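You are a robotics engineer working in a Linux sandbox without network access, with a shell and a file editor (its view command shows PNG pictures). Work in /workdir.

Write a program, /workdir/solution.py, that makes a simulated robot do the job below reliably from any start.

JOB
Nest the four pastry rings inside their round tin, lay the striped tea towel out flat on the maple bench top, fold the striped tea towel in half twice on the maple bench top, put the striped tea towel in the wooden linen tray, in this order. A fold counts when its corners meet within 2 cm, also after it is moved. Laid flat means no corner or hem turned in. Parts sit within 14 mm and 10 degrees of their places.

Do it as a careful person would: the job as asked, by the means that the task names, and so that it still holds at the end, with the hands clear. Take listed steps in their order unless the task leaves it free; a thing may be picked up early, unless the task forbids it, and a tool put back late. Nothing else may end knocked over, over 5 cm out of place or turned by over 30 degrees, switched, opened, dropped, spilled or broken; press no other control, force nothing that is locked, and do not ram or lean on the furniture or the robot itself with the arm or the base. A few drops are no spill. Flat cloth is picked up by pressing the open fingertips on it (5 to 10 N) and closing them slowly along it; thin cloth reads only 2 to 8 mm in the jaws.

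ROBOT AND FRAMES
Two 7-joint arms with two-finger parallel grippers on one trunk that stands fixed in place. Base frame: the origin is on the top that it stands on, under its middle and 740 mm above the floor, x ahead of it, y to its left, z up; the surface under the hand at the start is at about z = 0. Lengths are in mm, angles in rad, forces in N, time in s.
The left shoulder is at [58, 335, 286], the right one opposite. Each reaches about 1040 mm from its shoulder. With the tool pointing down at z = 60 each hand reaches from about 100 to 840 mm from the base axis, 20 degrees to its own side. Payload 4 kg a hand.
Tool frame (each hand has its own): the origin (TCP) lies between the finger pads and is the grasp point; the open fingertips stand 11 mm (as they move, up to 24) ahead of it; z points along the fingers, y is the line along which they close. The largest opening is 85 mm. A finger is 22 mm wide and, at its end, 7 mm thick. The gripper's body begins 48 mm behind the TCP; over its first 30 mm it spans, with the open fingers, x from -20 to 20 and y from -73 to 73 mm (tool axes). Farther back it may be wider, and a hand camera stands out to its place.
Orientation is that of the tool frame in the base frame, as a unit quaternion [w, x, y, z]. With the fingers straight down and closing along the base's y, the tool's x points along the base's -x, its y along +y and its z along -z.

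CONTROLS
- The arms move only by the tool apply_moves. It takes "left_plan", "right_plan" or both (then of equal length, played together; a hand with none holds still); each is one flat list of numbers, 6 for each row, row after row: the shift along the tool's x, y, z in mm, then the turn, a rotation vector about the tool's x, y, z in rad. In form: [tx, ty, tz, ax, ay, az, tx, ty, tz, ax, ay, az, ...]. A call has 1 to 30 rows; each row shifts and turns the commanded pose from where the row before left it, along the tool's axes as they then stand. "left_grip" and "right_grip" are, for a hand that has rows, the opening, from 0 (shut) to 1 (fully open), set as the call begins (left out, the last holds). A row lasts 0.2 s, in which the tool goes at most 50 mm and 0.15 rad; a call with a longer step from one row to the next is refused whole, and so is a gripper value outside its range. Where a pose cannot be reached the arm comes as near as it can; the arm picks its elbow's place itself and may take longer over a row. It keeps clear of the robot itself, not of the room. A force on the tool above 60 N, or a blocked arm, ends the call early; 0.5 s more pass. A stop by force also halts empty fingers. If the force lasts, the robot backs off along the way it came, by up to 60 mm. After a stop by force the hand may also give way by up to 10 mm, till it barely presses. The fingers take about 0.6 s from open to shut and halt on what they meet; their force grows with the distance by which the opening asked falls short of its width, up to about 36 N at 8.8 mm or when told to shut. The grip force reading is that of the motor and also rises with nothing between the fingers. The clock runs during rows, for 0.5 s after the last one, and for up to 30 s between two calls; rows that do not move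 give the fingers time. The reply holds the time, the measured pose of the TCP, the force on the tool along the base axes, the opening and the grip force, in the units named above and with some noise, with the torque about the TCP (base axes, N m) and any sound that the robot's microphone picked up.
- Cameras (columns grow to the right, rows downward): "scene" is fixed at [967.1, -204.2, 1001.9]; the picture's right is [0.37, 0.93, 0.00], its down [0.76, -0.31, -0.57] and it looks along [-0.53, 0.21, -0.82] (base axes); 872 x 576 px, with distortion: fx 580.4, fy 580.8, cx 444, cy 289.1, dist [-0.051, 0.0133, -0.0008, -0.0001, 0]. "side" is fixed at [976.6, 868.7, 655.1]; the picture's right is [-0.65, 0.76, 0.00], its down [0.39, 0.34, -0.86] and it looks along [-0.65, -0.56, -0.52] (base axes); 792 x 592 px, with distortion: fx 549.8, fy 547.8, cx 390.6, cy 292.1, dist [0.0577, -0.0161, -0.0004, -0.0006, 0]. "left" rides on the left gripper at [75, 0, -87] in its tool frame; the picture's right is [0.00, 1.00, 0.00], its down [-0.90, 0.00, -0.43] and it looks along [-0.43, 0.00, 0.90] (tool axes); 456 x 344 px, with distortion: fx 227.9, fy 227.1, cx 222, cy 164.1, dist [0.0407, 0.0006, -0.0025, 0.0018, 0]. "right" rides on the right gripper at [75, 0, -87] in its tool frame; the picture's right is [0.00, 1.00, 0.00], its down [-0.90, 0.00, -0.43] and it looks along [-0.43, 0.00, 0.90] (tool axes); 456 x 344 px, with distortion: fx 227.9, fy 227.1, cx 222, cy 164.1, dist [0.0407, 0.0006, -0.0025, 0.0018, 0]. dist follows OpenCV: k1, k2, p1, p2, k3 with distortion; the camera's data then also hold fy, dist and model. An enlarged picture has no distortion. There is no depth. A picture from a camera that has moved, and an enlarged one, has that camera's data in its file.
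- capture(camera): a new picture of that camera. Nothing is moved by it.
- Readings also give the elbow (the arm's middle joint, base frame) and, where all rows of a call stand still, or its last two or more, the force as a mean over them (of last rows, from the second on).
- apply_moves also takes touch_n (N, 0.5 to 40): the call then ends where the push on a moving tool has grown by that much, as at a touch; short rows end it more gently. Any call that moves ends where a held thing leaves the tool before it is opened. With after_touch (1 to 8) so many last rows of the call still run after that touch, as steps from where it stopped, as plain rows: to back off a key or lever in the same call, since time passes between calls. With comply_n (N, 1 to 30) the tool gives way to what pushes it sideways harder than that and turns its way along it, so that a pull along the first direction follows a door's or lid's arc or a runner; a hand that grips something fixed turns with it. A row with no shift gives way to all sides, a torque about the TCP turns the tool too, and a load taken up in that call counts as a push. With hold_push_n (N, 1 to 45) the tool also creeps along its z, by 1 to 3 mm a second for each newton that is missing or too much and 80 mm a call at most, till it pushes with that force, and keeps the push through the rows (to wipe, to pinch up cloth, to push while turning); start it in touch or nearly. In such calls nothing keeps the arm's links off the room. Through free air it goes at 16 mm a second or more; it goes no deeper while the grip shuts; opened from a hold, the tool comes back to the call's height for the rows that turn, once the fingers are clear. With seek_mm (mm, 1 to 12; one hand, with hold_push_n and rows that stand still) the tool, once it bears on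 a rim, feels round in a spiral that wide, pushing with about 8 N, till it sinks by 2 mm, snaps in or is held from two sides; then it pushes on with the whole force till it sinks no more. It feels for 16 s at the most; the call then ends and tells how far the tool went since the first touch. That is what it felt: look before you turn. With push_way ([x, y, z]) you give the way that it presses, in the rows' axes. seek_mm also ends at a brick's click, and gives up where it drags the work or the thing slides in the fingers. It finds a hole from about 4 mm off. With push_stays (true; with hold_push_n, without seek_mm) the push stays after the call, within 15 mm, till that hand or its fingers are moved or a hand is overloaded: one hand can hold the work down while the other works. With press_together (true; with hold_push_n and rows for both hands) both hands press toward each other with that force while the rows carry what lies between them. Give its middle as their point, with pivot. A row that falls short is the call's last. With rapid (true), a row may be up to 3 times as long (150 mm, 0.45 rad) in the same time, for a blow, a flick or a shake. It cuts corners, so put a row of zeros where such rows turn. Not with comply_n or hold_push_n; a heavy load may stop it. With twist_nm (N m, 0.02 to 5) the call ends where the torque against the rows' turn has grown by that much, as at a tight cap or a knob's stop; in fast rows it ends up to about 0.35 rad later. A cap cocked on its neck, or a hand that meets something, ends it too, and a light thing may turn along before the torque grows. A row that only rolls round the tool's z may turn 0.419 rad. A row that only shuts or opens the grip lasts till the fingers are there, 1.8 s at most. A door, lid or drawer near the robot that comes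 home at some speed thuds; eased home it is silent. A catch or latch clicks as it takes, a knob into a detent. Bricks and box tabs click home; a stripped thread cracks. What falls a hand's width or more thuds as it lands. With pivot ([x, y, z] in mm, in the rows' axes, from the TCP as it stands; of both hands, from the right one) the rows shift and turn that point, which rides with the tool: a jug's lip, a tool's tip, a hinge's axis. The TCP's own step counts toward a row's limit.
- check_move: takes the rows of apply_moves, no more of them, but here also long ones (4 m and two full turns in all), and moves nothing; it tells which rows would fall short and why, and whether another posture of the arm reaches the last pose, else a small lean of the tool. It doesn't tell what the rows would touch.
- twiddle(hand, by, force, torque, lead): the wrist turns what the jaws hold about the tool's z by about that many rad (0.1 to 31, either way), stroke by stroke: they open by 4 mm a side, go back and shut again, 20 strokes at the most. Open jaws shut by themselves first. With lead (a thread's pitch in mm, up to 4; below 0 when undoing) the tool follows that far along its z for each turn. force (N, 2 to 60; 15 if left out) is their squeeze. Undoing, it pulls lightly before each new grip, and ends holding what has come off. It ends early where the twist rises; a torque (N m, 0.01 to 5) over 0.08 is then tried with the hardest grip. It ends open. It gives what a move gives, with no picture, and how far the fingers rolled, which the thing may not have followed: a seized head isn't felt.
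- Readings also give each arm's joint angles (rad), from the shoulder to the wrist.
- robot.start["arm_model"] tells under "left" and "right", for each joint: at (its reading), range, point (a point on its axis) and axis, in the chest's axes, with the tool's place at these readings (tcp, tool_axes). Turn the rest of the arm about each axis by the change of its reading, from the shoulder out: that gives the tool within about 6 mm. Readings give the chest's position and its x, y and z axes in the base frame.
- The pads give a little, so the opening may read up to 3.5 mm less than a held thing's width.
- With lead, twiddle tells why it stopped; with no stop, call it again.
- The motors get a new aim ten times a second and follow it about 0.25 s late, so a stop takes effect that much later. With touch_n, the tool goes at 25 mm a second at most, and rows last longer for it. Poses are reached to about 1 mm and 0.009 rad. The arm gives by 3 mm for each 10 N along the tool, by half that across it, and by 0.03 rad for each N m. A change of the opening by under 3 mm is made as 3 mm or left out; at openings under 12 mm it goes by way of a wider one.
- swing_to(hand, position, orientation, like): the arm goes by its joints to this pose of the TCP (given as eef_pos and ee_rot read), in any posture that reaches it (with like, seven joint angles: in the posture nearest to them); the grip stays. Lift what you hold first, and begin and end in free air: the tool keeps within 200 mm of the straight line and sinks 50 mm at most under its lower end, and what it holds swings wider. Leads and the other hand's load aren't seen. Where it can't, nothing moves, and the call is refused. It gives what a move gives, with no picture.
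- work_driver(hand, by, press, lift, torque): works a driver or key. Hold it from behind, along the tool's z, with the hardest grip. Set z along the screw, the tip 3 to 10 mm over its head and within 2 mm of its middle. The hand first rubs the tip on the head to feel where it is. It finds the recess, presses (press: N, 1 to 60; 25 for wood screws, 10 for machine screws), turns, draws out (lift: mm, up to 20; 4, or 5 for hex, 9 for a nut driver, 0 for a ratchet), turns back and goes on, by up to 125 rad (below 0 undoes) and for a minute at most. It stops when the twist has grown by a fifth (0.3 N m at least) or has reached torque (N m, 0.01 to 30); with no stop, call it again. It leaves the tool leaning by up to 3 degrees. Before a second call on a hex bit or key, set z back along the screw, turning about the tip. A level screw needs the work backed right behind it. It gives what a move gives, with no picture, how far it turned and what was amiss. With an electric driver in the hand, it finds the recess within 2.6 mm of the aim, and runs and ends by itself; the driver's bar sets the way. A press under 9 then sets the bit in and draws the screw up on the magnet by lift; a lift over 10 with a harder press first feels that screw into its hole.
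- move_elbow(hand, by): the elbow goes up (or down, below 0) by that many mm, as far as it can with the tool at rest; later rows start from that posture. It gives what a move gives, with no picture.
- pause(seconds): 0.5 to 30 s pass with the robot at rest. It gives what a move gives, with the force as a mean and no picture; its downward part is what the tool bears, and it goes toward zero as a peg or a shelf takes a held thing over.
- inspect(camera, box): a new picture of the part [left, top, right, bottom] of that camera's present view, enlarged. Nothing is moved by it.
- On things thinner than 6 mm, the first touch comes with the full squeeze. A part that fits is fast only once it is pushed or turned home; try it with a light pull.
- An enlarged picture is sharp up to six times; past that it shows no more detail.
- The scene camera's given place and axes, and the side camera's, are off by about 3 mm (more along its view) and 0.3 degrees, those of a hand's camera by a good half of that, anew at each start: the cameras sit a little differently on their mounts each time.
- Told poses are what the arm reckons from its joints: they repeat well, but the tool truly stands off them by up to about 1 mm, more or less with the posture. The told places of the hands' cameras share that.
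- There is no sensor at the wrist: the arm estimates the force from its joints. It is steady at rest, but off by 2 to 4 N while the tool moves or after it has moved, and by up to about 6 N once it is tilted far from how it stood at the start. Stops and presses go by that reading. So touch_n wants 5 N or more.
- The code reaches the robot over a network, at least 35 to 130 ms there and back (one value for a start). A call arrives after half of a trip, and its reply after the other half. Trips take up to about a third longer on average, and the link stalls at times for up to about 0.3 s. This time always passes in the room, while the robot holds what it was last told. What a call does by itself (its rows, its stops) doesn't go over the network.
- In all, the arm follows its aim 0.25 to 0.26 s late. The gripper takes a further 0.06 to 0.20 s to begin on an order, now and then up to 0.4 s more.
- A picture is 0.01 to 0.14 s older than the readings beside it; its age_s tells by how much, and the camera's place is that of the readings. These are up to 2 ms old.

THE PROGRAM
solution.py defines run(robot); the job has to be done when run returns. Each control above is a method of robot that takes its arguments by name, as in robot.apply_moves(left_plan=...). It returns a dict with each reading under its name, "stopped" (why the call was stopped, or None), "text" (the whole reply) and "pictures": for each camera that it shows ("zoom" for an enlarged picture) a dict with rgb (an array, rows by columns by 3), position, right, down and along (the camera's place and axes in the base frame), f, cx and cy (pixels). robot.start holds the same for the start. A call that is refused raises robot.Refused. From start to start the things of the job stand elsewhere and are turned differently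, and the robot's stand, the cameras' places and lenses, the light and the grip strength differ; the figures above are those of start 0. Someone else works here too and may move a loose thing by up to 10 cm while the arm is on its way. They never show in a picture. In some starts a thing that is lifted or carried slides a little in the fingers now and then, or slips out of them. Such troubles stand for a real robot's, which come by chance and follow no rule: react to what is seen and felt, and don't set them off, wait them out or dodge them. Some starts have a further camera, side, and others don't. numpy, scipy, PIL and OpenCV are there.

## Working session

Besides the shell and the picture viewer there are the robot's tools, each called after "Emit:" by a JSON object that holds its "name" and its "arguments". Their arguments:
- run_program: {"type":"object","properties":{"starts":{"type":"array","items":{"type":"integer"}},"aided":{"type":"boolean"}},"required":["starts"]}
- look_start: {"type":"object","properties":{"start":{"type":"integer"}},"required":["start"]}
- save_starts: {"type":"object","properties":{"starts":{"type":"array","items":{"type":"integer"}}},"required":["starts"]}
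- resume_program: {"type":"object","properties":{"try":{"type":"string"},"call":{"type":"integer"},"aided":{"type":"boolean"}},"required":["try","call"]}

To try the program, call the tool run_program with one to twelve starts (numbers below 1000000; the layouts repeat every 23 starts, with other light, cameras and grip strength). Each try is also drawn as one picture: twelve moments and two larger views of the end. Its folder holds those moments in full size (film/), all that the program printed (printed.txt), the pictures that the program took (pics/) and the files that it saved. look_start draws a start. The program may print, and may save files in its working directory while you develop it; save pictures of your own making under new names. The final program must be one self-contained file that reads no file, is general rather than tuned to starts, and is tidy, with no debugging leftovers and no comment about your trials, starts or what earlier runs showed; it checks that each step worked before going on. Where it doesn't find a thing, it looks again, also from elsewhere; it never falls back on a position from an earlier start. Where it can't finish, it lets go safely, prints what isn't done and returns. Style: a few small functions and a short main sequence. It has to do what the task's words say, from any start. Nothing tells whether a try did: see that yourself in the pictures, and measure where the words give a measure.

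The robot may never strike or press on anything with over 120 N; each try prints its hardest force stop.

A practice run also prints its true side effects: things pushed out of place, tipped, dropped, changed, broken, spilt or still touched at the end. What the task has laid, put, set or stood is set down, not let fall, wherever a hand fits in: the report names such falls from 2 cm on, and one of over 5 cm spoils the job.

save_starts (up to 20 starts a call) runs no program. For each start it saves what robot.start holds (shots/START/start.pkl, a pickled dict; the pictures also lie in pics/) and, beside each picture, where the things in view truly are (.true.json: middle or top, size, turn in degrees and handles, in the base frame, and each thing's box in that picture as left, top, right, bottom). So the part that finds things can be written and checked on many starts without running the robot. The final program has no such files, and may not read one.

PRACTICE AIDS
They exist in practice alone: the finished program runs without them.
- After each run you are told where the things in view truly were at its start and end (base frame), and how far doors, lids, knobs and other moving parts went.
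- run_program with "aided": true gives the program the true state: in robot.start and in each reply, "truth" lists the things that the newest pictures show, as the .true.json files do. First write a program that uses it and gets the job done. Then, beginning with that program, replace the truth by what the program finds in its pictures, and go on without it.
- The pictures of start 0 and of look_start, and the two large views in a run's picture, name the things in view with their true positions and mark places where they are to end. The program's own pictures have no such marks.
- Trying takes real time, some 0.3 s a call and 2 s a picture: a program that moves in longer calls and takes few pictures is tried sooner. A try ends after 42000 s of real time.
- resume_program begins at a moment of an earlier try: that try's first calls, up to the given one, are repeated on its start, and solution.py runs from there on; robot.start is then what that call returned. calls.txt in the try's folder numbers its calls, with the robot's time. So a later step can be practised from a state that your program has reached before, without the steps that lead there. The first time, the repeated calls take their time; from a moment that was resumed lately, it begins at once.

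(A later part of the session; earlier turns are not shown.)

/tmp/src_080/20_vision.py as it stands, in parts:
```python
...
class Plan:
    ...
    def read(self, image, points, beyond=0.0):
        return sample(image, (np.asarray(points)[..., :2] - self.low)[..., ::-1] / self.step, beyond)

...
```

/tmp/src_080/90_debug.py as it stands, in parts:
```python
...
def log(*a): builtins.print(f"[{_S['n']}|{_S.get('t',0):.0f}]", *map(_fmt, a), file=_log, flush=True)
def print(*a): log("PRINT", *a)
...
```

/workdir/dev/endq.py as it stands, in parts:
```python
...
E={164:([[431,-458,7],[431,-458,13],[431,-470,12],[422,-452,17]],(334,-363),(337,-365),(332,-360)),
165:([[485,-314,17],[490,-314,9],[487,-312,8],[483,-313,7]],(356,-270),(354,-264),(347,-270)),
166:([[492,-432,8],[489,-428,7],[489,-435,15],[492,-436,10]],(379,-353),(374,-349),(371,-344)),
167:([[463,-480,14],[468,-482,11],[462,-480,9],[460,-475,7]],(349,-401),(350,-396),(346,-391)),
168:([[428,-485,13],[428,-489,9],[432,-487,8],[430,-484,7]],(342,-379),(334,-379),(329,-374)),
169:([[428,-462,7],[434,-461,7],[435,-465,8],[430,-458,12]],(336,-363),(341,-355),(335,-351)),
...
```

```bash
cd /workdir; for s in 164 173; do echo == $s; grep -E 'SEEN|STAGE|STEP (fold|spread|lay_|take_|smooth|draw)|top_short|stripe_in' runs/080_start$s/log.txt | cut -c1-200; done
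```

```text
== 164
[117|140] STAGE room
[117|140] STEP take_up_again
[133|163] STEP spread_towel
[135|166] SEEN open 0 top 0 area 0.22 miss [176,4,3,9] len [393,139,186,343] mid [271,220] rag 26 pairs 0,0 all 0 T [[0,0,0],[0,0,0],[0,0,0],[0,0,0]] S [[596,375],[280,153],[295,18],[472,65]]
[150|189] SEEN open 0 top 0 area 0.08 miss [1,1,7,1] len [145,121,118,71] mid [132,101] rag 6 pairs 0,0 all 0 T [[0,0,0],[0,0,0],[0,0,0],[0,0,0]] S [[442,85],[304,129],[298,9],[414,20]]
[162|207] STEP take_long_hem
[165|212] SEEN open 0 top 0 area 0.35 miss [8,2,6,1] len [201,323,99,349] mid [168,342] rag 40 pairs 0,0 all 0 T [[0,0,0],[0,0,0],[0,0,0],[0,0,0]] S [[548,172],[350,157],[475,-140],[567,-176]]
[171|218] SEEN open 0 top 0 area 0.28 miss [0,2,0,0] len [183,353,28,350] mid [131,343] rag 15 pairs 0,0 all 0 T [[0,0,0],[0,0,0],[0,0,0],[0,0,0]] S [[531,202],[354,158],[504,-156],[532,-147]]
[181|232] STEP lay_inward
[198|258] SEEN open 0 top 0 area 0.72 miss [16,9,7,2] len [332,447,163,474] mid [247,461] rag 20 pairs 0,0 all 0 T [[0,0,0],[0,0,0],[0,0,0],[0,0,0]] S [[592,171],[269,246],[292,-199],[436,-275]]
[215|291] SEEN open 0 top 0 area 0.08 miss [0,1,5,2] len [161,119,100,19] mid [116,95] rag 47 pairs 0,0 all 0 T [[0,0,0],[0,0,0],[0,0,0],[0,0,0]] S [[469,25],[347,116],[360,-3],[459,9]]
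[234|323] SEEN open 0 top 0 area 0.09 miss [1,3,1,1] len [192,98,168,52] mid [184,84] rag 7 pairs 0,0 all 0 T [[0,0,0],[0,0,0],[0,0,0],[0,0,0]] S [[482,-8],[291,-8],[308,-105],[468,-57]]
[246|348] STEP take_long_hem
[249|353] SEEN open 0 top 0 area 0.28 miss [9,5,1078,1] len [235,1424,1136,273] mid [542,837] rag 28 pairs 0,0 all 0 T [[0,0,0],[0,0,0],[0,0,0],[0,0,0]] S [[515,165],[299,78],[1229,-1000],[528,-107]]
[255|359] SEEN open 0 top 0 area 0.30 miss [3,6,1,0] len [255,313,34,340] mid [151,312] rag 38 pairs 0,0 all 0 T [[0,0,0],[0,0,0],[0,0,0],[0,0,0]] S [[527,194],[298,83],[499,-157],[531,-146]]
[265|372] STEP lay_inward
[281|397] SEEN open 0 top 0 area 0.35 miss [9,7,4,2] len [272,443,144,332] mid [166,429] rag 93 pairs 0,0 all 0 T [[0,0,0],[0,0,0],[0,0,0],[0,0,0]] S [[502,104],[267,223],[263,-215],[403,-213]]
[296|424] SEEN open 0 top 0 area 0.14 miss [6,2,2,8] len [118,226,64,162] mid [118,194] rag 23 pairs 0,0 all 0 T [[0,0,0],[0,0,0],[0,0,0],[0,0,0]] S [[452,82],[339,116],[397,-91],[459,-80]]
[308|441] STEP take_long_hem
[311|447] SEEN open 0 top 0 area 0.39 miss [2,9,3,7] len [219,301,173,367] mid [154,346] rag 32 pairs 0,0 all 0 T [[0,0,0],[0,0,0],[0,0,0],[0,0,0]] S [[533,199],[326,131],[369,-158],[541,-168]]
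[316|452] SEEN open 0 top 0 area 0.39 miss [0,10,6,1] len [215,311,177,385] mid [148,380] rag 21 pairs 0,0 all 0 T [[0,0,0],[0,0,0],[0,0,0],[0,0,0]] S [[530,150],[326,133],[368,-165],[530,-235]]
[326|464] STEP lay_inward
[343|490] SEEN open 0 top 0 area 0.96 miss [3,4,18,1] len [319,463,309,471] mid [315,470] rag 15 pairs 0,0 all 0 T [[0,0,0],[0,0,0],[0,0,0],[0,0,0]] S [[576,244],[258,242],[268,-220],[576,-227]]
[343|490] STEP draw_into_place
[353|504] SEEN open 0 top 0 area 1.01 miss [5,4,25,2] len [331,467,331,468] mid [335,469] rag 18 pairs 0,0 all 0 T [[0,0,0],[0,0,0],[0,0,0],[0,0,0]] S [[562,239],[231,240],[233,-228],[564,-229]]
[353|504] STEP lay_anew
[363|520] STEP lay_outward
[372|537] SEEN open 0 top 0 area 0.79 miss [0,4,12,2] len [257,459,262,467] mid [263,468] rag 11 pairs 0,0 all 0 T [[0,0,0],[0,0,0],[0,0,0],[0,0,0]] S [[577,234],[320,240],[315,-219],[577,-233]]
[372|537] STEP draw_into_place
[381|551] SEEN open 0 top 0 area 1.02 miss [8,4,20,6] len [335,474,336,469] mid [335,470] rag 15 pairs 0,0 all 0 T [[0,0,0],[0,0,0],[0,0,0],[0,0,0]] S [[568,236],[233,241],[230,-233],[566,-233]]
[381|551] STEP smooth_corner2
[393|569] SEEN open 0 top 0 area 1.02 miss [9,4,6,5] len [333,473,335,471] mid [334,472] rag 8 pairs 0,0 all 0 T [[0,0,0],[0,0,0],[0,0,0],[0,0,0]] S [[565,236],[231,238],[230,-235],[564,-235]]
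[393|569] STAGE flat
[393|569] < stripe_inset 35.73
[393|569] STEP fold_across
[411|598] SEEN open 0 top 0 area 0.51 miss [0,1,5,5] len [333,235,335,237] mid [333,236] rag 4 pairs 0,0 all 0 T [[0,0,0],[0,0,0],[0,0,0],[0,0,0]] S [[564,226],[231,228],[230,-7],[565,-11]]
[411|598] STEP fold_along
[420|611] SEEN open 0 top 0 area 0.46 miss [0,2,5,0] len [301,234,302,237] mid [302,236] rag 4 pairs 0,0 all 0 T [[0,0,0],[0,0,0],[0,0,0],[0,0,0]] S [[576,223],[275,223],[275,-11],[577,-14]]
[420|611] STEP take_overhang
[433|653] SEEN open 0 top 0 area 0.26 miss [6,9,6,2] len [165,245,171,237] mid [164,239] rag 9 pairs 0,0 all 0 T [[0,0,0],[0,0,0],[0,0,0],[0,0,0]] S [[425,224],[260,224],[263,-20],[434,-13]]
[442|666] SEEN open 0 top 0 area 0.26 miss [5,9,5,2] len [165,243,171,237] mid [165,239] rag 9 pairs 0,0 all 0 T [[0,0,0],[0,0,0],[0,0,0],[0,0,0]] S [[425,224],[260,225],[263,-18],[434,-13]]
[442|666] < top_shortfall 10.77
[452|680] STEP lay_in_tray
[463|704] SEEN open 0 top 0 area 0.22 miss [0,3,11,0] len [201,167,209,172] mid [203,167] rag 10 pairs 0,0 all 0 T [[0,0,0],[0,0,0],[0,0,0],[0,0,0]] S [[576,190],[375,188],[367,22],[577,18]]
[463|704] STEP take_overhang
[479|748] SEEN open 0 top 0 area 0.26 miss [6,2,1,3] len [232,164,238,174] mid [233,174] rag 6 pairs 0,0 all 0 T [[0,0,0],[0,0,0],[0,0,0],[0,0,0]] S [[529,-203],[301,-160],[264,-319],[495,-374]]
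[492|764] SEEN open 0 top 0 area 0.26 miss [5,1,0,3] len [232,164,237,174] mid [232,174] rag 6 pairs 0,0 all 0 T [[0,0,0],[0,0,0],[0,0,0],[0,0,0]] S [[529,-203],[301,-159],[265,-318],[496,-373]]
[492|764] < top_shortfall 13.52
[492|764] STAGE tray []
== 173
[117|138] STAGE room
[117|138] STEP take_up_again
[125|149] STEP spread_towel
[127|152] SEEN open 0 top 0 area 0.21 miss [33,2,21,61] len [229,135,284,168] mid [251,152] rag 52 pairs 0,0 all 0 T [[0,0,0],[0,0,0],[0,0,0],[0,0,0]] S [[428,268],[277,100],[294,-33],[522,130]]
[142|176] SEEN open 0 top 0 area 0.09 miss [8,2,1,1] len [136,150,32,132] mid [115,124] rag 24 pairs 0,0 all 0 T [[0,0,0],[0,0,0],[0,0,0],[0,0,0]] S [[476,188],[347,229],[355,87],[387,94]]
[154|199] STEP take_long_hem
[157|205] SEEN open 0 top 0 area 0.28 miss [62,1,0,3] len [285,198,138,412] mid [167,289] rag 30 pairs 0,0 all 0 T [[0,0,0],[0,0,0],[0,0,0],[0,0,0]] S [[578,422],[358,252],[425,66],[548,12]]
[163|211] SEEN open 0 top 0 area 0.29 miss [10,1,4,2] len [194,332,62,383] mid [131,338] rag 24 pairs 0,0 all 0 T [[0,0,0],[0,0,0],[0,0,0],[0,0,0]] S [[524,345],[352,259],[468,-52],[528,-38]]
[173|224] STEP lay_inward
[189|250] SEEN open 0 top 0 area 0.97 miss [8,2,30,2] len [303,466,331,473] mid [320,472] rag 21 pairs 0,0 all 0 T [[0,0,0],[0,0,0],[0,0,0],[0,0,0]] S [[578,346],[275,359],[226,-104],[556,-126]]
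[189|250] STEP draw_into_place
[198|264] SEEN open 0 top 0 area 1.00 miss [11,3,29,2] len [333,470,326,470] mid [329,469] rag 19 pairs 0,0 all 0 T [[0,0,0],[0,0,0],[0,0,0],[0,0,0]] S [[562,364],[229,361],[231,-108],[558,-106]]
[213|292] SEEN open 0 top 0 area 0.12 miss [3,1,4,2] len [115,180,113,119] mid [111,168] rag 23 pairs 0,0 all 0 T [[0,0,0],[0,0,0],[0,0,0],[0,0,0]] S [[500,180],[390,212],[381,32],[484,62]]
[225|311] STEP take_long_hem
[228|316] SEEN open 0 top 0 area 0.16 miss [28,5,0,1] len [35,327,116,365] mid [64,356] rag 32 pairs 0,0 all 0 T [[0,0,0],[0,0,0],[0,0,0],[0,0,0]] S [[569,355],[535,350],[440,37],[544,-10]]
[234|323] SEEN open 0 top 0 area 0.19 miss [1,1,10,0] len [27,352,137,377] mid [82,356] rag 15 pairs 0,0 all 0 T [[0,0,0],[0,0,0],[0,0,0],[0,0,0]] S [[530,264],[504,270],[403,-67],[531,-113]]
[244|336] STEP lay_inward
[261|363] SEEN open 0 top 0 area 0.95 miss [1,3,13,1] len [312,475,308,473] mid [308,470] rag 9 pairs 0,0 all 0 T [[0,0,0],[0,0,0],[0,0,0],[0,0,0]] S [[576,356],[265,358],[269,-117],[576,-117]]
[261|363] STEP draw_into_place
[271|378] SEEN open 0 top 0 area 1.01 miss [3,3,14,1] len [332,472,334,468] mid [332,468] rag 10 pairs 0,0 all 0 T [[0,0,0],[0,0,0],[0,0,0],[0,0,0]] S [[564,356],[232,356],[231,-115],[565,-112]]
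[271|378] STEP lay_anew
[281|397] STEP lay_outward
[290|415] SEEN open 0 top 0 area 0.79 miss [0,2,13,1] len [263,473,256,466] mid [262,469] rag 9 pairs 0,0 all 0 T [[0,0,0],[0,0,0],[0,0,0],[0,0,0]] S [[576,355],[313,353],[320,-120],[576,-111]]
[290|415] STEP draw_into_place
[299|431] SEEN open 0 top 0 area 1.02 miss [5,3,14,5] len [330,473,335,469] mid [333,471] rag 10 pairs 0,0 all 0 T [[0,0,0],[0,0,0],[0,0,0],[0,0,0]] S [[564,356],[234,356],[232,-117],[566,-113]]
[299|431] STEP smooth_corner2
[310|450] SEEN open 0 top 0 area 1.02 miss [6,2,12,4] len [330,474,335,473] mid [332,473] rag 8 pairs 0,0 all 0 T [[0,0,0],[0,0,0],[0,0,0],[0,0,0]] S [[551,338],[221,338],[214,-136],[549,-134]]
[325|474] SEEN open 0 top 0 area 0.10 miss [3,1,2,4] len [158,165,58,125] mid [88,162] rag 34 pairs 0,0 all 0 T [[0,0,0],[0,0,0],[0,0,0],[0,0,0]] S [[487,147],[355,223],[376,60],[429,39]]
[337|491] STEP take_long_hem
[340|497] SEEN open 0 top 0 area 0.28 miss [27,37,4,1] len [25,298,257,367] mid [130,317] rag 26 pairs 0,0 all 0 T [[0,0,0],[0,0,0],[0,0,0],[0,0,0]] S [[530,373],[505,378],[319,149],[533,7]]
[346|503] SEEN open 0 top 0 area 0.33 miss [14,3,6,2] len [277,209,135,367] mid [164,296] rag 14 pairs 0,0 all 0 T [[0,0,0],[0,0,0],[0,0,0],[0,0,0]] S [[529,331],[311,161],[400,-20],[531,-36]]
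[356|516] STEP lay_inward
[372|542] SEEN open 0 top 0 area 0.84 miss [9,6,5,14] len [310,382,313,456] mid [304,427] rag 17 pairs 0,0 all 0 T [[0,0,0],[0,0,0],[0,0,0],[0,0,0]] S [[576,331],[266,333],[274,-48],[576,-125]]
[387|571] SEEN open 0 top 0 area 0.23 miss [17,1,1,4] len [249,232,109,195] mid [184,205] rag 13 pairs 0,0 all 0 T [[0,0,0],[0,0,0],[0,0,0],[0,0,0]] S [[494,183],[254,252],[333,33],[436,-3]]
[399|589] STEP take_long_hem
[402|594] SEEN open 0 top 0 area 0.33 miss [11,3,3,15] len [260,136,216,417] mid [175,260] rag 19 pairs 0,0 all 0 T [[0,0,0],[0,0,0],[0,0,0],[0,0,0]] S [[520,385],[322,218],[342,91],[520,-32]]
[407|600] SEEN open 0 top 0 area 0.47 miss [0,3,4,16] len [234,224,293,406] mid [196,356] rag 24 pairs 0,0 all 0 T [[0,0,0],[0,0,0],[0,0,0],[0,0,0]] S [[533,262],[318,226],[289,20],[531,-144]]
[417|615] STEP lay_inward
[434|643] SEEN open 0 top 0 area 0.96 miss [5,6,5,6] len [315,466,315,470] mid [315,467] rag 6 pairs 0,0 all 0 T [[0,0,0],[0,0,0],[0,0,0],[0,0,0]] S [[577,353],[262,362],[262,-105],[576,-116]]
[434|643] STEP draw_into_place
[443|656] SEEN open 0 top 0 area 1.01 miss [4,4,9,7] len [329,460,332,469] mid [335,465] rag 11 pairs 0,0 all 0 T [[0,0,0],[0,0,0],[0,0,0],[0,0,0]] S [[551,335],[222,341],[219,-119],[550,-134]]
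[443|656] STAGE flat
[443|656] < stripe_inset 35.30
[443|656] STEP fold_across
[461|691] SEEN open 0 top 0 area 0.51 miss [0,1,7,5] len [333,229,339,237] mid [335,236] rag 6 pairs 0,0 all 0 T [[0,0,0],[0,0,0],[0,0,0],[0,0,0]] S [[560,226],[227,226],[221,-3],[560,-11]]
[461|691] STEP fold_along
[470|706] SEEN open 0 top 0 area 0.46 miss [0,1,6,0] len [302,230,302,235] mid [302,235] rag 6 pairs 0,0 all 0 T [[0,0,0],[0,0,0],[0,0,0],[0,0,0]] S [[576,221],[275,218],[275,-12],[576,-14]]
[470|706] STEP take_overhang
[483|747] SEEN open 0 top 0 area 0.26 miss [2,1,11,3] len [167,240,171,234] mid [170,237] rag 7 pairs 0,0 all 0 T [[0,0,0],[0,0,0],[0,0,0],[0,0,0]] S [[439,219],[272,219],[271,-21],[442,-15]]
[492|759] SEEN open 0 top 0 area 0.26 miss [2,2,9,2] len [166,239,171,232] mid [171,239] rag 6 pairs 0,0 all 0 T [[0,0,0],[0,0,0],[0,0,0],[0,0,0]] S [[439,217],[273,220],[268,-19],[439,-14]]
[492|759] < top_shortfall 14.95
[502|774] STEP lay_in_tray
[512|795] SEEN open 0 top 0 area 0.23 miss [0,1,3,0] len [199,166,206,168] mid [203,171] rag 5 pairs 0,0 all 0 T [[0,0,0],[0,0,0],[0,0,0],[0,0,0]] S [[576,189],[377,191],[371,25],[576,20]]
[512|795] STEP take_overhang
[528|836] SEEN open 0 top 0 area 0.27 miss [5,3,3,3] len [231,170,238,176] mid [235,174] rag 4 pairs 0,0 all 0 T [[0,0,0],[0,0,0],[0,0,0],[0,0,0]] S [[514,-144],[282,-146],[277,-316],[515,-320]]
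[540|851] SEEN open 0 top 0 area 0.27 miss [6,2,3,6] len [233,168,241,178] mid [236,175] rag 4 pairs 0,0 all 0 T [[0,0,0],[0,0,0],[0,0,0],[0,0,0]] S [[515,-143],[282,-147],[277,-315],[518,-321]]
[540|851] < top_shortfall 15.70
[540|851] STAGE tray []
```

```bash
cd /workdir; for r in 074 080; do for d in runs/${r}_start*; do echo "== $d"; grep -E 'SEEN|STAGE flat|STEP fold_al|top_short' $d/log.txt | awk '/STAGE flat/{print "  flat", prev} /STEP fold_al/{print "  F1  ", prev} /top_short/{print "  ts", $NF} {prev=$0}' | sed -E 's/\[[0-9]+\|[0-9]+\] SEEN open . top . area [0-9.]+//; s/pairs.* S / S /' | cut -c1-150; done; done
```

```text
== runs/074_start152
  flat [227|319] SEEN open 1.0 top 13 area 1.02 miss [4,2,3,6] len [335,477,334,470]  S [[570,378],[236,381],[230,-96],[564,-93]]
  F1   [245|347] SEEN open 0.5 top 15 area 0.52 miss [2,1,2,6] len [335,237,335,232]  S [[561,226],[226,226],[227,-11],[561,-6]]
  ts 3.13
  ts 6.38
== runs/074_start153
  flat [260|350] SEEN open 1.0 top 9 area 1.03 miss [5,6,3,6] len [336,475,333,473]  S [[571,270],[236,276],[231,-199],[565,-203]]
  F1   [278|379] SEEN open 0.51 top 15 area 0.52 miss [0,1,3,3] len [335,239,335,237]  S [[563,226],[229,230],[228,-10],[563,-11]]
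  ts 7.02
  ts 11.27
  ts 11.52
== runs/074_start154
  flat [238|328] SEEN open 0.96 top 17 area 0.98 miss [0,3,1,8] len [334,466,326,465]  S [[563,386],[229,389],[226,-76],[552,-79]]
  flat [501|788] SEEN open 0.99 top 10 area 1.02 miss [8,6,8,2] len [337,470,334,468]  S [[569,391],[232,392],[238,-77],[572,-77]]
  F1   [519|819] SEEN open 0.52 top 14 area 0.52 miss [2,2,6,2] len [336,233,338,238]  S [[564,229],[229,227],[227,-5],[565,-10]]
  ts 9.56
  ts 15.56
== runs/074_start155
== runs/074_start156
  flat [235|330] SEEN open 1.0 top 7 area 1.02 miss [3,3,4,6] len [333,474,332,468]  S [[566,361],[233,362],[231,-112],[563,-107]]
  F1   [253|360] SEEN open 0.51 top 14 area 0.52 miss [1,0,2,5] len [335,237,334,235]  S [[562,226],[227,226],[227,-11],[561,-9]]
  ts 4.50
  ts 8.50
== runs/074_start157
  flat [214|272] SEEN open 1.0 top 9 area 1.03 miss [2,3,0,5] len [337,477,331,473]  S [[570,262],[233,264],[231,-213],[563,-210]]
  F1   [232|304] SEEN open 0.52 top 14 area 0.52 miss [1,0,2,6] len [336,238,338,238]  S [[564,229],[229,229],[226,-9],[565,-9]]
  ts 4.11
  ts 4.61
  ts 5.11
== runs/074_start158
  flat [210|272] SEEN open 0.99 top 13 area 1.02 miss [1,6,4,3] len [337,474,329,471]  S [[567,369],[230,382],[222,-92],[551,-101]]
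  F1   [228|302] SEEN open 0.49 top 14 area 0.51 miss [2,2,4,3] len [332,238,337,235]  S [[561,224],[230,229],[224,-8],[561,-11]]
  ts 7.47
  ts 9.72
== runs/074_start159
  flat [221|283] SEEN open 0.99 top 13 area 1.01 miss [2,3,1,1] len [335,472,326,465]  S [[568,266],[233,275],[230,-197],[556,-199]]
  F1   [239|317] SEEN open 0.52 top 14 area 0.51 miss [1,1,0,3] len [337,234,332,234]  S [[564,226],[227,226],[228,-8],[560,-8]]
  ts 6.08
  ts 5.08
== runs/074_start160
  flat [279|393] SEEN open 0.99 top 8 area 1.03 miss [1,4,4,3] len [335,475,336,466]  S [[566,353],[230,353],[233,-122],[569,-113]]
  F1   [297|428] SEEN open 0.5 top 17 area 0.52 miss [4,1,2,8] len [332,239,336,234]  S [[561,223],[229,228],[226,-11],[562,-11]]
  ts 3.51
  ts 5.26
== runs/074_start161
  flat [307|438] SEEN open 1.0 top 8 area 1.02 miss [5,5,6,3] len [334,476,333,469]  S [[566,346],[232,346],[236,-130],[569,-123]]
  F1   [325|471] SEEN open 0.5 top 15 area 0.52 miss [1,2,10,5] len [337,239,334,239]  S [[566,228],[229,226],[229,-13],[563,-11]]
  ts 10.46
  ts 12.71
== runs/074_start162
  flat [417|673] SEEN open 0.97 top 21 area 1.00 miss [5,6,1,4] len [340,473,328,475]  S [[578,387],[237,389],[240,-82],[568,-88]]
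== runs/074_start163
  flat [267|402] SEEN open 1.0 top 9 area 1.03 miss [7,5,7,9] len [335,477,337,472]  S [[566,387],[231,382],[233,-95],[570,-84]]
  F1   [285|440] SEEN open 0.5 top 14 area 0.52 miss [2,2,3,6] len [336,238,336,235]  S [[561,224],[226,228],[225,-11],[562,-11]]
  ts 1.90
  ts 2.40
== runs/080_start164
  flat  miss [9,4,6,5] len [333,473,335,471] mid [334,472] rag 8  S [[565,236],[231,238],[230,-235],[564,-235]]
  F1    miss [0,1,5,5] len [333,235,335,237] mid [333,236] rag 4  S [[564,226],[231,228],[230,-7],[565,-11]]
  ts 10.77
  ts 13.52
== runs/080_start165
  flat  miss [5,3,0,3] len [336,470,330,475] mid [335,473] rag 4  S [[569,383],[233,373],[246,-97],[576,-92]]
  F1    miss [0,0,1,4] len [336,236,333,237] mid [335,236] rag 5  S [[564,227],[228,229],[228,-7],[561,-10]]
  ts 3.02
  ts 5.27
== runs/080_start166
  flat  miss [5,7,6,8] len [336,474,335,470] mid [333,471] rag 6  S [[569,301],[233,299],[231,-174],[566,-168]]
  F1    miss [2,1,9,8] len [333,236,338,237] mid [334,236] rag 6  S [[563,228],[230,228],[225,-8],[563,-10]]
  ts 2.26
  ts 5.26
== runs/080_start167
  flat  miss [4,4,5,5] len [335,475,336,470] mid [334,470] rag 3  S [[568,267],[233,268],[230,-207],[565,-203]]
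  F1    miss [0,0,4,4] len [334,237,334,239] mid [336,238] rag 4  S [[561,227],[227,228],[225,-10],[559,-11]]
  ts 2.50
  ts 2.75
== runs/080_start168
  flat  miss [3,2,4,5] len [333,472,337,468] mid [333,470] rag 4  S [[566,265],[233,262],[231,-210],[568,-203]]
  F1    miss [1,1,3,6] len [335,237,335,239] mid [335,236] rag 5  S [[558,227],[224,221],[224,-16],[558,-13]]
  ts 3.52
  ts 3.52
== runs/080_start169
  flat  miss [7,3,8,3] len [331,478,333,470] mid [333,471] rag 6  S [[560,299],[228,298],[232,-180],[565,-171]]
  F1    miss [0,0,8,4] len [334,236,334,237] mid [333,236] rag 5  S [[563,226],[229,224],[230,-11],[564,-11]]
  flat  miss [9,2,5,3] len [332,474,334,475] mid [336,471] rag 8  S [[566,291],[234,288],[234,-187],[568,-183]]
  F1    miss [1,2,3,3] len [337,231,333,237] mid [335,237] rag 6  S [[563,227],[225,228],[223,-4],[556,-10]]
  ts 5.32
  ts 10.57
== runs/080_start170
  flat  miss [0,2,2,5] len [335,476,334,471] mid [334,470] rag 5  S [[570,256],[235,263],[234,-212],[568,-215]]
  F1    miss [2,2,2,5] len [333,239,333,237] mid [335,237] rag 4  S [[561,226],[228,229],[227,-10],[560,-12]]
  ts 6.57
  ts 7.07
== runs/080_start171
  flat  miss [5,2,8,5] len [332,474,333,468] mid [331,469] rag 5  S [[564,373],[231,371],[230,-103],[563,-95]]
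  F1    miss [0,2,6,7] len [332,239,334,237] mid [336,236] rag 5  S [[561,228],[229,229],[229,-10],[563,-10]]
  ts 0.40
  ts 2.65
== runs/080_start172
  flat  miss [1,3,2,1] len [337,473,331,464] mid [332,469] rag 4  S [[566,288],[229,285],[234,-189],[565,-177]]
  F1    miss [1,1,3,6] len [333,239,339,235] mid [334,235] rag 4  S [[561,228],[229,229],[225,-9],[564,-8]]
  ts 4.00
  ts 4.50
== runs/080_start173
  flat  miss [4,4,9,7] len [329,460,332,469] mid [335,465] rag 11  S [[551,335],[222,341],[219,-119],[550,-134]]
  F1    miss [0,1,7,5] len [333,229,339,237] mid [335,236] rag 6  S [[560,226],[227,226],[221,-3],[560,-11]]
  ts 14.95
  ts 15.70
== runs/080_start174
  flat  miss [4,5,6,4] len [330,473,334,466] mid [331,470] rag 5  S [[565,378],[234,375],[231,-98],[564,-89]]
  F1    miss [2,1,5,7] len [332,238,338,236] mid [335,235] rag 6  S [[561,226],[229,228],[227,-10],[565,-9]]
  ts 1.93
  ts 1.68
== runs/080_start175
  flat  miss [6,2,4,5] len [332,476,336,471] mid [335,472] rag 4  S [[563,381],[231,379],[231,-97],[567,-90]]
  F1    miss [1,2,3,5] len [338,239,336,237] mid [336,236] rag 5  S [[562,227],[224,229],[224,-10],[560,-9]]
  ts 5.56
  ts 5.06
```

```bash
cd /workdir; cat src/30_robot.py
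```

```text
# ---------------------------------------------------------------- the robot

SHOULDERS = {"left": np.array([60.0, 330.0, 286.0]), "right": np.array([60.0, -330.0, 286.0])}
CAMERA_IN_TOOL = np.array([75.0, 0.0, -87.0])
SIDE = {"left": 1, "right": -1}
OTHER = {"left": "right", "right": "left"}
PARKED = {"left": np.array([300.0, 640.0, 330.0]), "right": np.array([400.0, -440.0, 330.0])}
MAX_OPENING = 85
TRAVEL_HEIGHT = 120
PATIENCE = 1800  # seconds after which a step that went wrong is not begun again


def tip_length(opening):
    """How far the fingertips stand ahead of the TCP."""
    return np.sqrt(57 ** 2 - (opening / 2 - 5.5) ** 2) - 32.7


def hand_boxes(opening):
    """The hand as boxes in the tool frame, each with its low and high corner: four of the fingers, body, camera."""
    tip, gap = tip_length(opening), opening / 2
    finger = [([-11, gap, tip - 20], [11, gap + 9, tip]), ([-19, 0.6 * gap, -50], [19, gap + 31, tip - 27])]
    mirrored = [([a[0], -b[1], a[2]], [b[0], -a[1], b[2]]) for a, b in finger]
    return np.array(finger + mirrored + [([-38, -45, -220], [38, 45, -65]), (CAMERA_IN_TOOL - 20, CAMERA_IN_TOOL + 20)])


def clearance(pose, opening, obstacles):
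    """The least distance from the hand at this pose to any of these points."""
    local = ((obstacles - pose.at) @ pose.axes)[:, None]
    low, high = hand_boxes(opening).transpose(1, 0, 2)
    beyond = np.maximum(low - local, local - high)
    return (norm(np.maximum(beyond, 0)) + np.minimum(beyond.max(-1), 0)).min(initial=1e3)


def easy_yaw(hand, at, yaw=None, period=np.pi):
    """The yaw in the middle of the wrist's range at a place, or the equivalent of a yaw that is nearest to it."""
    middle = bearing(at[:2] - SHOULDERS[hand][:2]) - np.pi
    return middle if yaw is None else middle + (yaw - middle + period / 2) % period - period / 2


def leaning(lean, yaw):
    """Tool axes at a yaw, leant over by a level rotation vector."""
    return turned(lean) @ downward(yaw)


def least_lean(radius, z):
    """How far the fingers should point away from the shoulder here, so that the elbow stays ahead of it if it can."""
    upper, fore, hand = 421, 314, 336
    costs = {}
    for lean in np.arange(-40, 60) / 50:
        wrist = np.array([radius - hand * np.sin(lean), z + hand * np.cos(lean) - SHOULDERS["left"][2]])
        span = norm(wrist)
        if 262 < span < 712:
            upper_rise = bearing(wrist) + np.arccos((span ** 2 + upper ** 2 - fore ** 2) / (2 * span * upper))
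            fore_rise = bearing(wrist) - np.arccos((span ** 2 + fore ** 2 - upper ** 2) / (2 * span * fore))
            if fore_rise + np.pi / 2 - lean < 1.98:
                costs[lean] = abs(lean) + 5 * max(upper_rise - 1.48, 0)
    if not costs:
        raise Trouble("a place is out of reach")
    return min(costs, key=costs.get)


def fingertips(hand, at, z, yaw, opening=0, lean=None):
    """The pose that has the fingertips at this place; with no lean given, as upright as the arm allows."""
    out = np.asarray(at, float)[:2] - SHOULDERS[hand][:2]
    middle = easy_yaw(hand, np.asarray(at, float))
    yaw = middle + np.clip((yaw - middle + np.pi) % (2 * np.pi) - np.pi, -2.9, 2.9)
    lean = least_lean(norm(out), z) * unit(out) if lean is None else lean
    axes = leaning(-at_height(across(lean), 0), yaw)
    return Pose(at_height(at, z) - tip_length(opening) * axes[:, 2], axes)


def parked(hand):
    return Pose(PARKED[hand], downward(easy_yaw(hand, PARKED[hand])))


def tips_of(pose, opening=0):
    return pose.at + tip_length(opening) * pose.axes[:, 2]


def lean_and_yaw(hand, pose):
    lean = turn_onto(-UP, pose.axes[:, 2])
    yaw = bearing(-(lean.T @ pose.axes)[:, 0])
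    return Rotation.from_matrix(lean).as_rotvec(), easy_yaw(hand, pose.at, yaw, 2 * np.pi)


def between(hand, a, b, count):
    """Poses along the straight way from a to b, with the wrist turning the way that its range allows."""
    (lean_a, yaw_a), (lean_b, yaw_b) = lean_and_yaw(hand, a), lean_and_yaw(hand, b)
    return [Pose(a.at + (b.at - a.at) * t, leaning(lean_a + (lean_b - lean_a) * t, yaw_a + (yaw_b - yaw_a) * t))
            for t in np.arange(1, count + 1) / count]


def row_count(hand, a, b, step):
    (lean_a, yaw_a), (lean_b, yaw_b) = lean_and_yaw(hand, a), lean_and_yaw(hand, b)
    turn = norm(lean_b - lean_a) + abs(yaw_b - yaw_a)
    return int(np.ceil(max(norm(b.at - a.at) / step, turn / 0.145, 1e-3)))


def hands_apart(a, b):
    """The least distance between the two hands' axes, from the grippers' bodies up to the wrists."""
    one, other = (pose.at - np.linspace(50, 312, 10)[:, None] * pose.axes[:, 2] for pose in (a, b))
    return norm(one[:, None] - other).min()


def as_rows(poses):
    return [float(value) for a, b in zip(poses, poses[1:])
            for value in (*a.axes.T @ (b.at - a.at), *Rotation.from_matrix(a.axes.T @ b.axes).as_rotvec())]


def shifted(pose, shift):
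    return Pose(pose.at + shift, pose.axes)


def view_pose(target, distance, yaw):
    """The upright hand pose whose camera has the target in the middle of the view that the fingers leave free."""
    axes = downward(yaw)
    return Pose(target - axes @ (distance * unit([-0.19, 0, 1]) + CAMERA_IN_TOOL), axes)


def mount_error(picture, pose):
    """How far a hand camera sits from its told place, in the tool frame, by where it sees the open fingers' edges."""
    field = edge_distance(morph(tints(picture["rgb"], picture["wood"])[0] < -0.85, cv2.MORPH_OPEN, 2))
    edges = np.concatenate([np.linspace([7.5, 42.6, 11], [-4.5, 42.6, 11], 8),
                            np.linspace([-10.5, 42.6, 5], [-10.5, 42.6, -13], 8)])
    edges, error = np.concatenate([edges, edges * [1, -1, 1]]), np.zeros(3)
    for softness in (7, 1):
        fit = least_squares(lambda e: sample(field, project(picture, pose.at + (edges - e) @ pose.axes.T), 30),
                            error, loss="cauchy", f_scale=softness)
        error = fit.x
    return error if np.mean(np.abs(fit.fun) < 1.5) > 0.8 else np.zeros(3)


class Bot:
    """The robot's controls in terms of poses in the base frame."""

    def __init__(self, robot):
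        self.robot, self.readings, self.wood, self.mounts, self.asked = robot, robot.start, {}, {}, {}

    def pose(self, hand):
        w, x, y, z = self.readings[hand + "_ee_rot"]
        return Pose(np.array(self.readings[hand + "_eef_pos"], float), Rotation.from_quat([x, y, z, w]).as_matrix())

    def opening(self, hand):
        return self.readings[hand + "_grip_width"]

    def load(self, hand):
        return self.readings[hand + "_ft_force"][2]

    def has_time(self):
        return self.readings["t"] < PATIENCE

    def holds(self, hand):
        return self.readings[hand + "_grasp_force"] > 5 and self.opening(hand) > 0.8

    def has_cloth(self, hand):
        return self.asked.get(hand) == 0 and 0.8 < self.opening(hand) < 20

    def send(self, paths, grips=None, **options):
        """Play lists of poses, one row from each to the next; gives the reason if that was stopped."""
        self.asked.update(grips or {})
        options.update({hand + "_grip": min(opening / MAX_OPENING, 1.0) for hand, opening in (grips or {}).items()})
        for first in range(0, len(next(iter(paths.values()))) - 1, 30):
            plans = {hand + "_plan": as_rows(path[first:first + 31]) for hand, path in paths.items()}
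            try:
                self.readings = self.robot.apply_moves(**plans, **options)
            except self.robot.Refused as refusal:
                raise Trouble(f"a move was refused: {refusal}") from refusal
            if self.readings["stopped"]:
                return self.readings["stopped"]
        return None

    def route(self, ways, step, rest=0):
        """Rows through lists of waypoints, which the hands pass at the same moments."""
        paths = {hand: [self.pose(hand)] for hand in ways}
        for goals in zip(*ways.values()):
            count = max(row_count(hand, paths[hand][-1], goal, step) for hand, goal in zip(ways, goals))
            for hand, goal in zip(ways, goals):
                paths[hand] += between(hand, paths[hand][-1], goal, count)
        return {hand: path + path[-1:] * rest for hand, path in paths.items()}

    def follow(self, ways, step=48, grips=None, rest=0):
        paths = self.route(ways, step, rest)
        gaps = [hands_apart(*poses) for poses in zip(*(paths.get(hand, repeat(self.pose(hand))) for hand in HANDS))]
        if min(gaps) < min(125, gaps[0] - 5):
            raise Trouble("the hands would come too near each other")
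        stopped = self.send(paths, grips)
        if stopped:
            raise Trouble(stopped)
        for hand, way in ways.items():
            if norm(self.pose(hand).at - way[-1].at) > 15:
                raise Trouble(f"the {hand} hand did not get to its goal")

    def move(self, hand, *way, step=48, grip=None, rest=0):
        self.follow({hand: way}, step, None if grip is None else {hand: grip}, rest)

    def feel(self, hand, shift, step):
        """Move slowly until the tool meets something; tells whether it did."""
        stopped = self.shift({hand: shift}, step, touch_n=6)
        if stopped and "as much as was asked" not in stopped:
            raise Trouble(stopped)
        return bool(stopped)

    def grip(self, grips, rows=1, **options):
        self.send({hand: [self.pose(hand)] * (rows + 1) for hand in grips}, grips, **options)

    def shift(self, shifts, step=48, **options):
        return self.send(self.route({hand: [shifted(self.pose(hand), shift)] for hand, shift in shifts.items()}, step),
                         **options)

    def rise(self, hands, z):
        low = [hand for hand in hands if self.pose(hand).at[2] < z]
        if low:
            self.follow({hand: [Pose(at_height(self.pose(hand).at, z), self.pose(hand).axes)] for hand in low})

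    def park(self, hands):
        """Raise the hands and take them to their own sides, out of the fixed camera's view of the work."""
        if hands:
            self.rise(hands, TRAVEL_HEIGHT)
            self.unwind(hands)
            self.follow({hand: [parked(hand)] for hand in hands}, grips=dict.fromkeys(hands, MAX_OPENING))

    def unwind(self, hands):
        """Swing arms whose upper joints have wound round against each other back into their usual posture."""
        for hand in hands:
            if abs(self.readings[hand + "_joint angles"][2]) > 1.3:
                self.rise([hand], 250)
                at, axes = parked(hand)
                x, y, z, w = Rotation.from_matrix(axes).as_quat().tolist()
                usual = [-SIDE[hand] * float(bearing(at - SHOULDERS[hand])), 0.2, 0, 1.5, 0, 1.4, 0]
                with suppress(self.robot.Refused):
                    self.readings = self.robot.swing_to(hand=hand, position=at.tolist(), orientation=[w, x, y, z],
                                                        like=usual)

    def calibrate(self):
        """Have each hand's camera look at its own fingertips against the bare back of the bench."""
        places = {"left": np.array([280.0, 330.0, 220.0]), "right": np.array([240.0, -140.0, 200.0])}
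        self.follow({hand: [Pose(at, downward(-np.pi))] for hand, at in places.items()},
                    grips={hand: MAX_OPENING for hand in HANDS}, rest=2)
        for hand in HANDS:
            pose = self.pose(hand)
            tips = pose.at + np.array(list(product((-25, 25), (-55, 55), [11]))) @ pose.axes.T
            self.mounts[hand] = mount_error(self.look(hand, tips), pose)
        self.park(HANDS)

    def look(self, camera, around=None):
        """A picture, enlarged to what holds these points, with the wood's colour and where no robot is in the way."""
        if around is None or camera not in self.wood:
            picture = self.annotate(self.robot.capture(camera=camera)["pictures"][camera], camera)
            if around is None:
                return picture
        pixels = project(self.camera_now(camera), around)
        size = self.robot.start["pictures"][camera]["rgb"].shape[1::-1]
        low, high = np.clip(pixels.min(0), 0, np.subtract(size, 30)), np.clip(pixels.max(0), 30, size)
        box = [int(v) for v in (*low, *np.maximum(high, low + 30))]
        return self.annotate(self.robot.inspect(camera=camera, box=box)["pictures"]["zoom"], camera)

    def camera_now(self, camera):
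        picture = dict(self.robot.start["pictures"][camera])
        if camera in HANDS:
            then, now = Bot(self.robot).pose(camera), self.pose(camera)
            turn = now.axes @ then.axes.T
            picture.update({axis: turn @ picture[axis] for axis in ("right", "down", "along")},
                           position=now.at + turn @ (picture["position"] - then.at))
        return picture

    def annotate(self, picture, camera):
        if camera in self.mounts:
            picture = dict(picture, position=picture["position"] + self.pose(camera).axes @ self.mounts[camera])
        picture = dict(picture, clear=(~self.own_body(picture, camera)).astype(np.float32))
        if camera not in self.wood:
            pixels = project(picture, np.array(list(product(range(120, 560, 6), range(-120, 400, 6), [0]))))
            columns, rows = pixels[sample(picture["clear"], pixels) > 0.99].astype(int).T
            rgb = picture["rgb"][rows, columns].astype(np.float32)
            warmth = rgb[:, 0] / (rgb[:, 2] + 1)
            self.wood[camera] = np.median(rgb[warmth > 0.85 * np.percentile(warmth, 70)], 0)
        return dict(picture, wood=self.wood[camera])

    def own_body(self, picture, camera):
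        """The pixels that the robot's hands and arms cover."""
        parts = []
        for hand in HANDS:
            pose, shoulder = self.pose(hand), SHOULDERS[hand]
            boxes = hand_boxes(self.opening(hand)) + np.array([[-1.5], [1.5]])
            parts += [pose.at + np.array(list(product(*box.T))) @ pose.axes.T
                      for box in (boxes[:4] if hand == camera else boxes)]
            joints = [at_height(shoulder, 0), shoulder, np.array(self.readings[hand + "_elbow"], float),
                      pose.at - 310 * pose.axes[:, 2], pose.at - 190 * pose.axes[:, 2]]
            for a, b in list(zip(joints, joints[1:]))[:1 if hand == camera else None]:
                parts.append(np.concatenate([circle(end, unit(b - a), 58, 12) for end in np.linspace(a, b, 8)]))
        parts.append(np.concatenate([circle(z * UP, UP, 60, 12) for z in (0, 120)]))
        covered = np.zeros(picture["rgb"].shape[:2], bool)
        for points in parts:
            ahead = (points - picture["position"]) @ picture["along"] > 0.55 * norm(points - picture["position"])
            covered |= hull_mask(covered.shape, project(picture, points[ahead]))
        return covered
```

```bash
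cd /workdir; cat > dev/endq2.py <<'E'
import re,sys,numpy as np
exec(open('/workdir/dev/endq.py').read().split('for s,')[0])
for s,(c,t,tr,t0) in E.items():
    a=np.radians(float(re.findall(r'measure_wooden Rect\(\[[^\]]*\] (-?[\d.]+)',open(f'/workdir/runs/080_start{s}/log.txt').read())[-1]))
    c=np.array(c,float); c=c[np.argsort(-c[:,2],kind='stable')]
    u=np.array([np.cos(a),np.sin(a)]); v=np.array([-u[1],u[0]])
    d=c[:,:2]-c[:,:2].mean(0)
    print(s,int(np.degrees(a)),'along',np.round(d@u),'across',np.round(d@v),'z',c[:,2],'from tray centre',np.round((c[:,:2].mean(0)-tr)@np.array([u,v]).T))
E
python3 dev/endq2.py; python3 dev/endq.py; for s in 164 165 166 167; do grep -E 'measure_wooden|STEP slide_tray' runs/080_start$s/log.txt | cut -c1-100; done
```

```text
164 -12 along [-8.  2.  4.  2.] across [  6.   2. -10.   2.] z [17. 13. 12.  7.] from tray centre [109. -73.]
165 14 along [-1.  3.  1. -3.] across [-0. -2.  1.  1.] z [17.  9.  8.  7.] from tray centre [116. -80.]
166 0 along [-2.  2.  2. -2.] across [-2. -3.  1.  5.] z [15. 10.  8.  7.] from tray centre [116. -84.]
167 2 along [-0.  5. -1. -3.] across [-1. -3. -1.  4.] z [14. 11.  9.  7.] from tray centre [110. -87.]
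168 -20 along [-2. -0.  3. -0.] across [ 1. -3.  0.  2.] z [13.  9.  8.  7.] from tray centre [126. -68.]
169 -10 along [-2.  4. -4.  2.] across [ 3. -3. -1.  1.] z [12.  8.  7.  7.] from tray centre [108. -89.]
170 -14 along [-1.  3.  0. -2.] across [ 2. -2. -0.  0.] z [16. 10.  9.  7.] from tray centre [120. -76.]
171 6 along [-5.  3.  1.  1.] across [-1. -3. -1.  5.] z [15. 10.  8.  7.] from tray centre [113. -84.]
172 -12 along [-1.  2.  2. -3.] across [ 2. -0. -4.  2.] z [17. 13.  9.  7.] from tray centre [114. -85.]
173 0 along [-6.  4. -2.  3.] across [ 5.  5. -0. -9.] z [13.  8.  7.  7.] from tray centre [115. -78.]
174 -6 along [-2.  1.  2. -2.] across [-1. -4. -1.  6.] z [16. 14.  8.  7.] from tray centre [114. -80.]
175 2 along [-3.  5. -0. -1.] across [ 1. -2. -2.  2.] z [16. 12.  9.  7.] from tray centre [115. -80.]
164 3D 20.7 2D 20.1 towel-tray [-3  2] 3.6 tray moved [ 5 -5] towel-tray0 3.6
165 3D 10.2 2D 7.1 towel-tray [ 2 -6] 6.3 tray moved [7 6] towel-tray0 9.0
166 3D 10.6 2D 8.5 towel-tray [ 5 -4] 6.4 tray moved [ 3 -5] towel-tray0 12.0
167 3D 11.4 2D 10.6 towel-tray [-1 -5] 5.1 tray moved [ 4 -5] towel-tray0 10.4
168 3D 6.7 2D 5.4 towel-tray [8 0] 8.0 tray moved [ 5 -5] towel-tray0 13.9
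169 3D 9.5 2D 8.6 towel-tray [-5 -8] 9.4 tray moved [ 6 -4] towel-tray0 12.0
170 3D 9.3 2D 5.8 towel-tray [6 0] 6.0 tray moved [ 6 -5] towel-tray0 13.0
171 3D 11.2 2D 8.1 towel-tray [ 1 -4] 4.1 tray moved [ 6 -5] towel-tray0 11.4
172 3D 10.8 2D 8.1 towel-tray [-2 -6] 6.3 tray moved [4 1] towel-tray0 5.4
173 3D 17.7 2D 16.6 towel-tray [ 2 -3] 3.6 tray moved [ 4 -7] towel-tray0 11.7
174 3D 12.4 2D 10.2 towel-tray [2 0] 2.0 tray moved [ 6 -5] towel-tray0 9.4
175 3D 9.4 2D 8.5 towel-tray [ 0 -2] 2.0 tray moved [ 5 -5] towel-tray0 8.6
[122|148] < measure_wooden Rect([418.0, 400.0] 8.0 [270, 190]) TRUE None
[124|151] < measure_wooden Rect([330.0, -360.0] -12.0 [320, 260]) TRUE None
[124|151] STEP slide_tray
[133|163] < measure_wooden Rect([332.0, -418.0] -12.0 [320, 260]) TRUE None
[444|667] < measure_wooden Rect([332.0, -418.0] -12.0 [320, 260]) TRUE None
[444|667] STEP slide_tray
[452|680] < measure_wooden Rect([400.0, -264.0] -12.0 [320, 260]) TRUE None
[477|746] < measure_wooden Rect([400.0, -268.0] -12.0 [320, 260]) TRUE None
[490|762] < measure_wooden Rect([400.0, -268.0] -12.0 [320, 260]) TRUE None
[494|765] < measure_wooden Rect([402.0, -268.0] -12.0 [320, 260]) TRUE None
[494|765] STEP slide_tray
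[502|778] < measure_wooden Rect([336.0, -366.0] -12.0 [320, 260]) TRUE None
[123|146] < measure_wooden Rect([402.0, 500.0] 0.0 [270, 190]) TRUE None
[125|148] < measure_wooden Rect([348.0, -270.0] 14.0 [320, 260]) TRUE None
[125|148] STEP slide_tray
[133|160] < measure_wooden Rect([348.0, -288.0] 14.0 [320, 260]) TRUE None
[299|450] < measure_wooden Rect([348.0, -288.0] 14.0 [320, 260]) TRUE None
[299|450] STEP slide_tray
[307|463] < measure_wooden Rect([394.0, -232.0] 14.0 [320, 260]) TRUE None
[331|526] < measure_wooden Rect([396.0, -228.0] 14.0 [320, 260]) TRUE None
[343|542] < measure_wooden Rect([400.0, -226.0] 14.0 [320, 260]) TRUE None
[347|546] < measure_wooden Rect([396.0, -226.0] 14.0 [320, 260]) TRUE None
[347|546] STEP slide_tray
[356|559] < measure_wooden Rect([354.0, -264.0] 14.0 [320, 260]) TRUE None
[123|150] < measure_wooden Rect([420.0, 420.0] 2.0 [270, 190]) TRUE None
[125|152] < measure_wooden Rect([374.0, -346.0] 0.0 [320, 260]) TRUE None
[343|519] < measure_wooden Rect([374.0, -344.0] 0.0 [320, 260]) TRUE None
[343|519] STEP slide_tray
[351|533] < measure_wooden Rect([400.0, -230.0] 0.0 [320, 260]) TRUE None
[375|596] < measure_wooden Rect([404.0, -234.0] 0.0 [320, 260]) TRUE None
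[387|613] < measure_wooden Rect([404.0, -234.0] 0.0 [320, 260]) TRUE None
[391|617] < measure_wooden Rect([404.0, -234.0] 0.0 [320, 260]) TRUE None
[391|617] STEP slide_tray
[399|630] < measure_wooden Rect([378.0, -350.0] 0.0 [320, 260]) TRUE None
[122|156] < measure_wooden Rect([408.0, 392.0] 0.0 [270, 190]) TRUE None
[124|158] < measure_wooden Rect([348.0, -392.0] 2.0 [320, 260]) TRUE None
[276|441] < measure_wooden Rect([348.0, -394.0] 2.0 [320, 260]) TRUE None
[276|441] STEP slide_tray
[284|456] < measure_wooden Rect([398.0, -234.0] 2.0 [320, 260]) TRUE None
[307|520] < measure_wooden Rect([402.0, -236.0] 2.0 [320, 260]) TRUE None
[319|538] < measure_wooden Rect([400.0, -236.0] 2.0 [320, 260]) TRUE None
[323|543] < measure_wooden Rect([400.0, -236.0] 2.0 [320, 260]) TRUE None
[323|543] STEP slide_tray
[331|557] < measure_wooden Rect([352.0, -398.0] 2.0 [320, 260]) TRUE None
```

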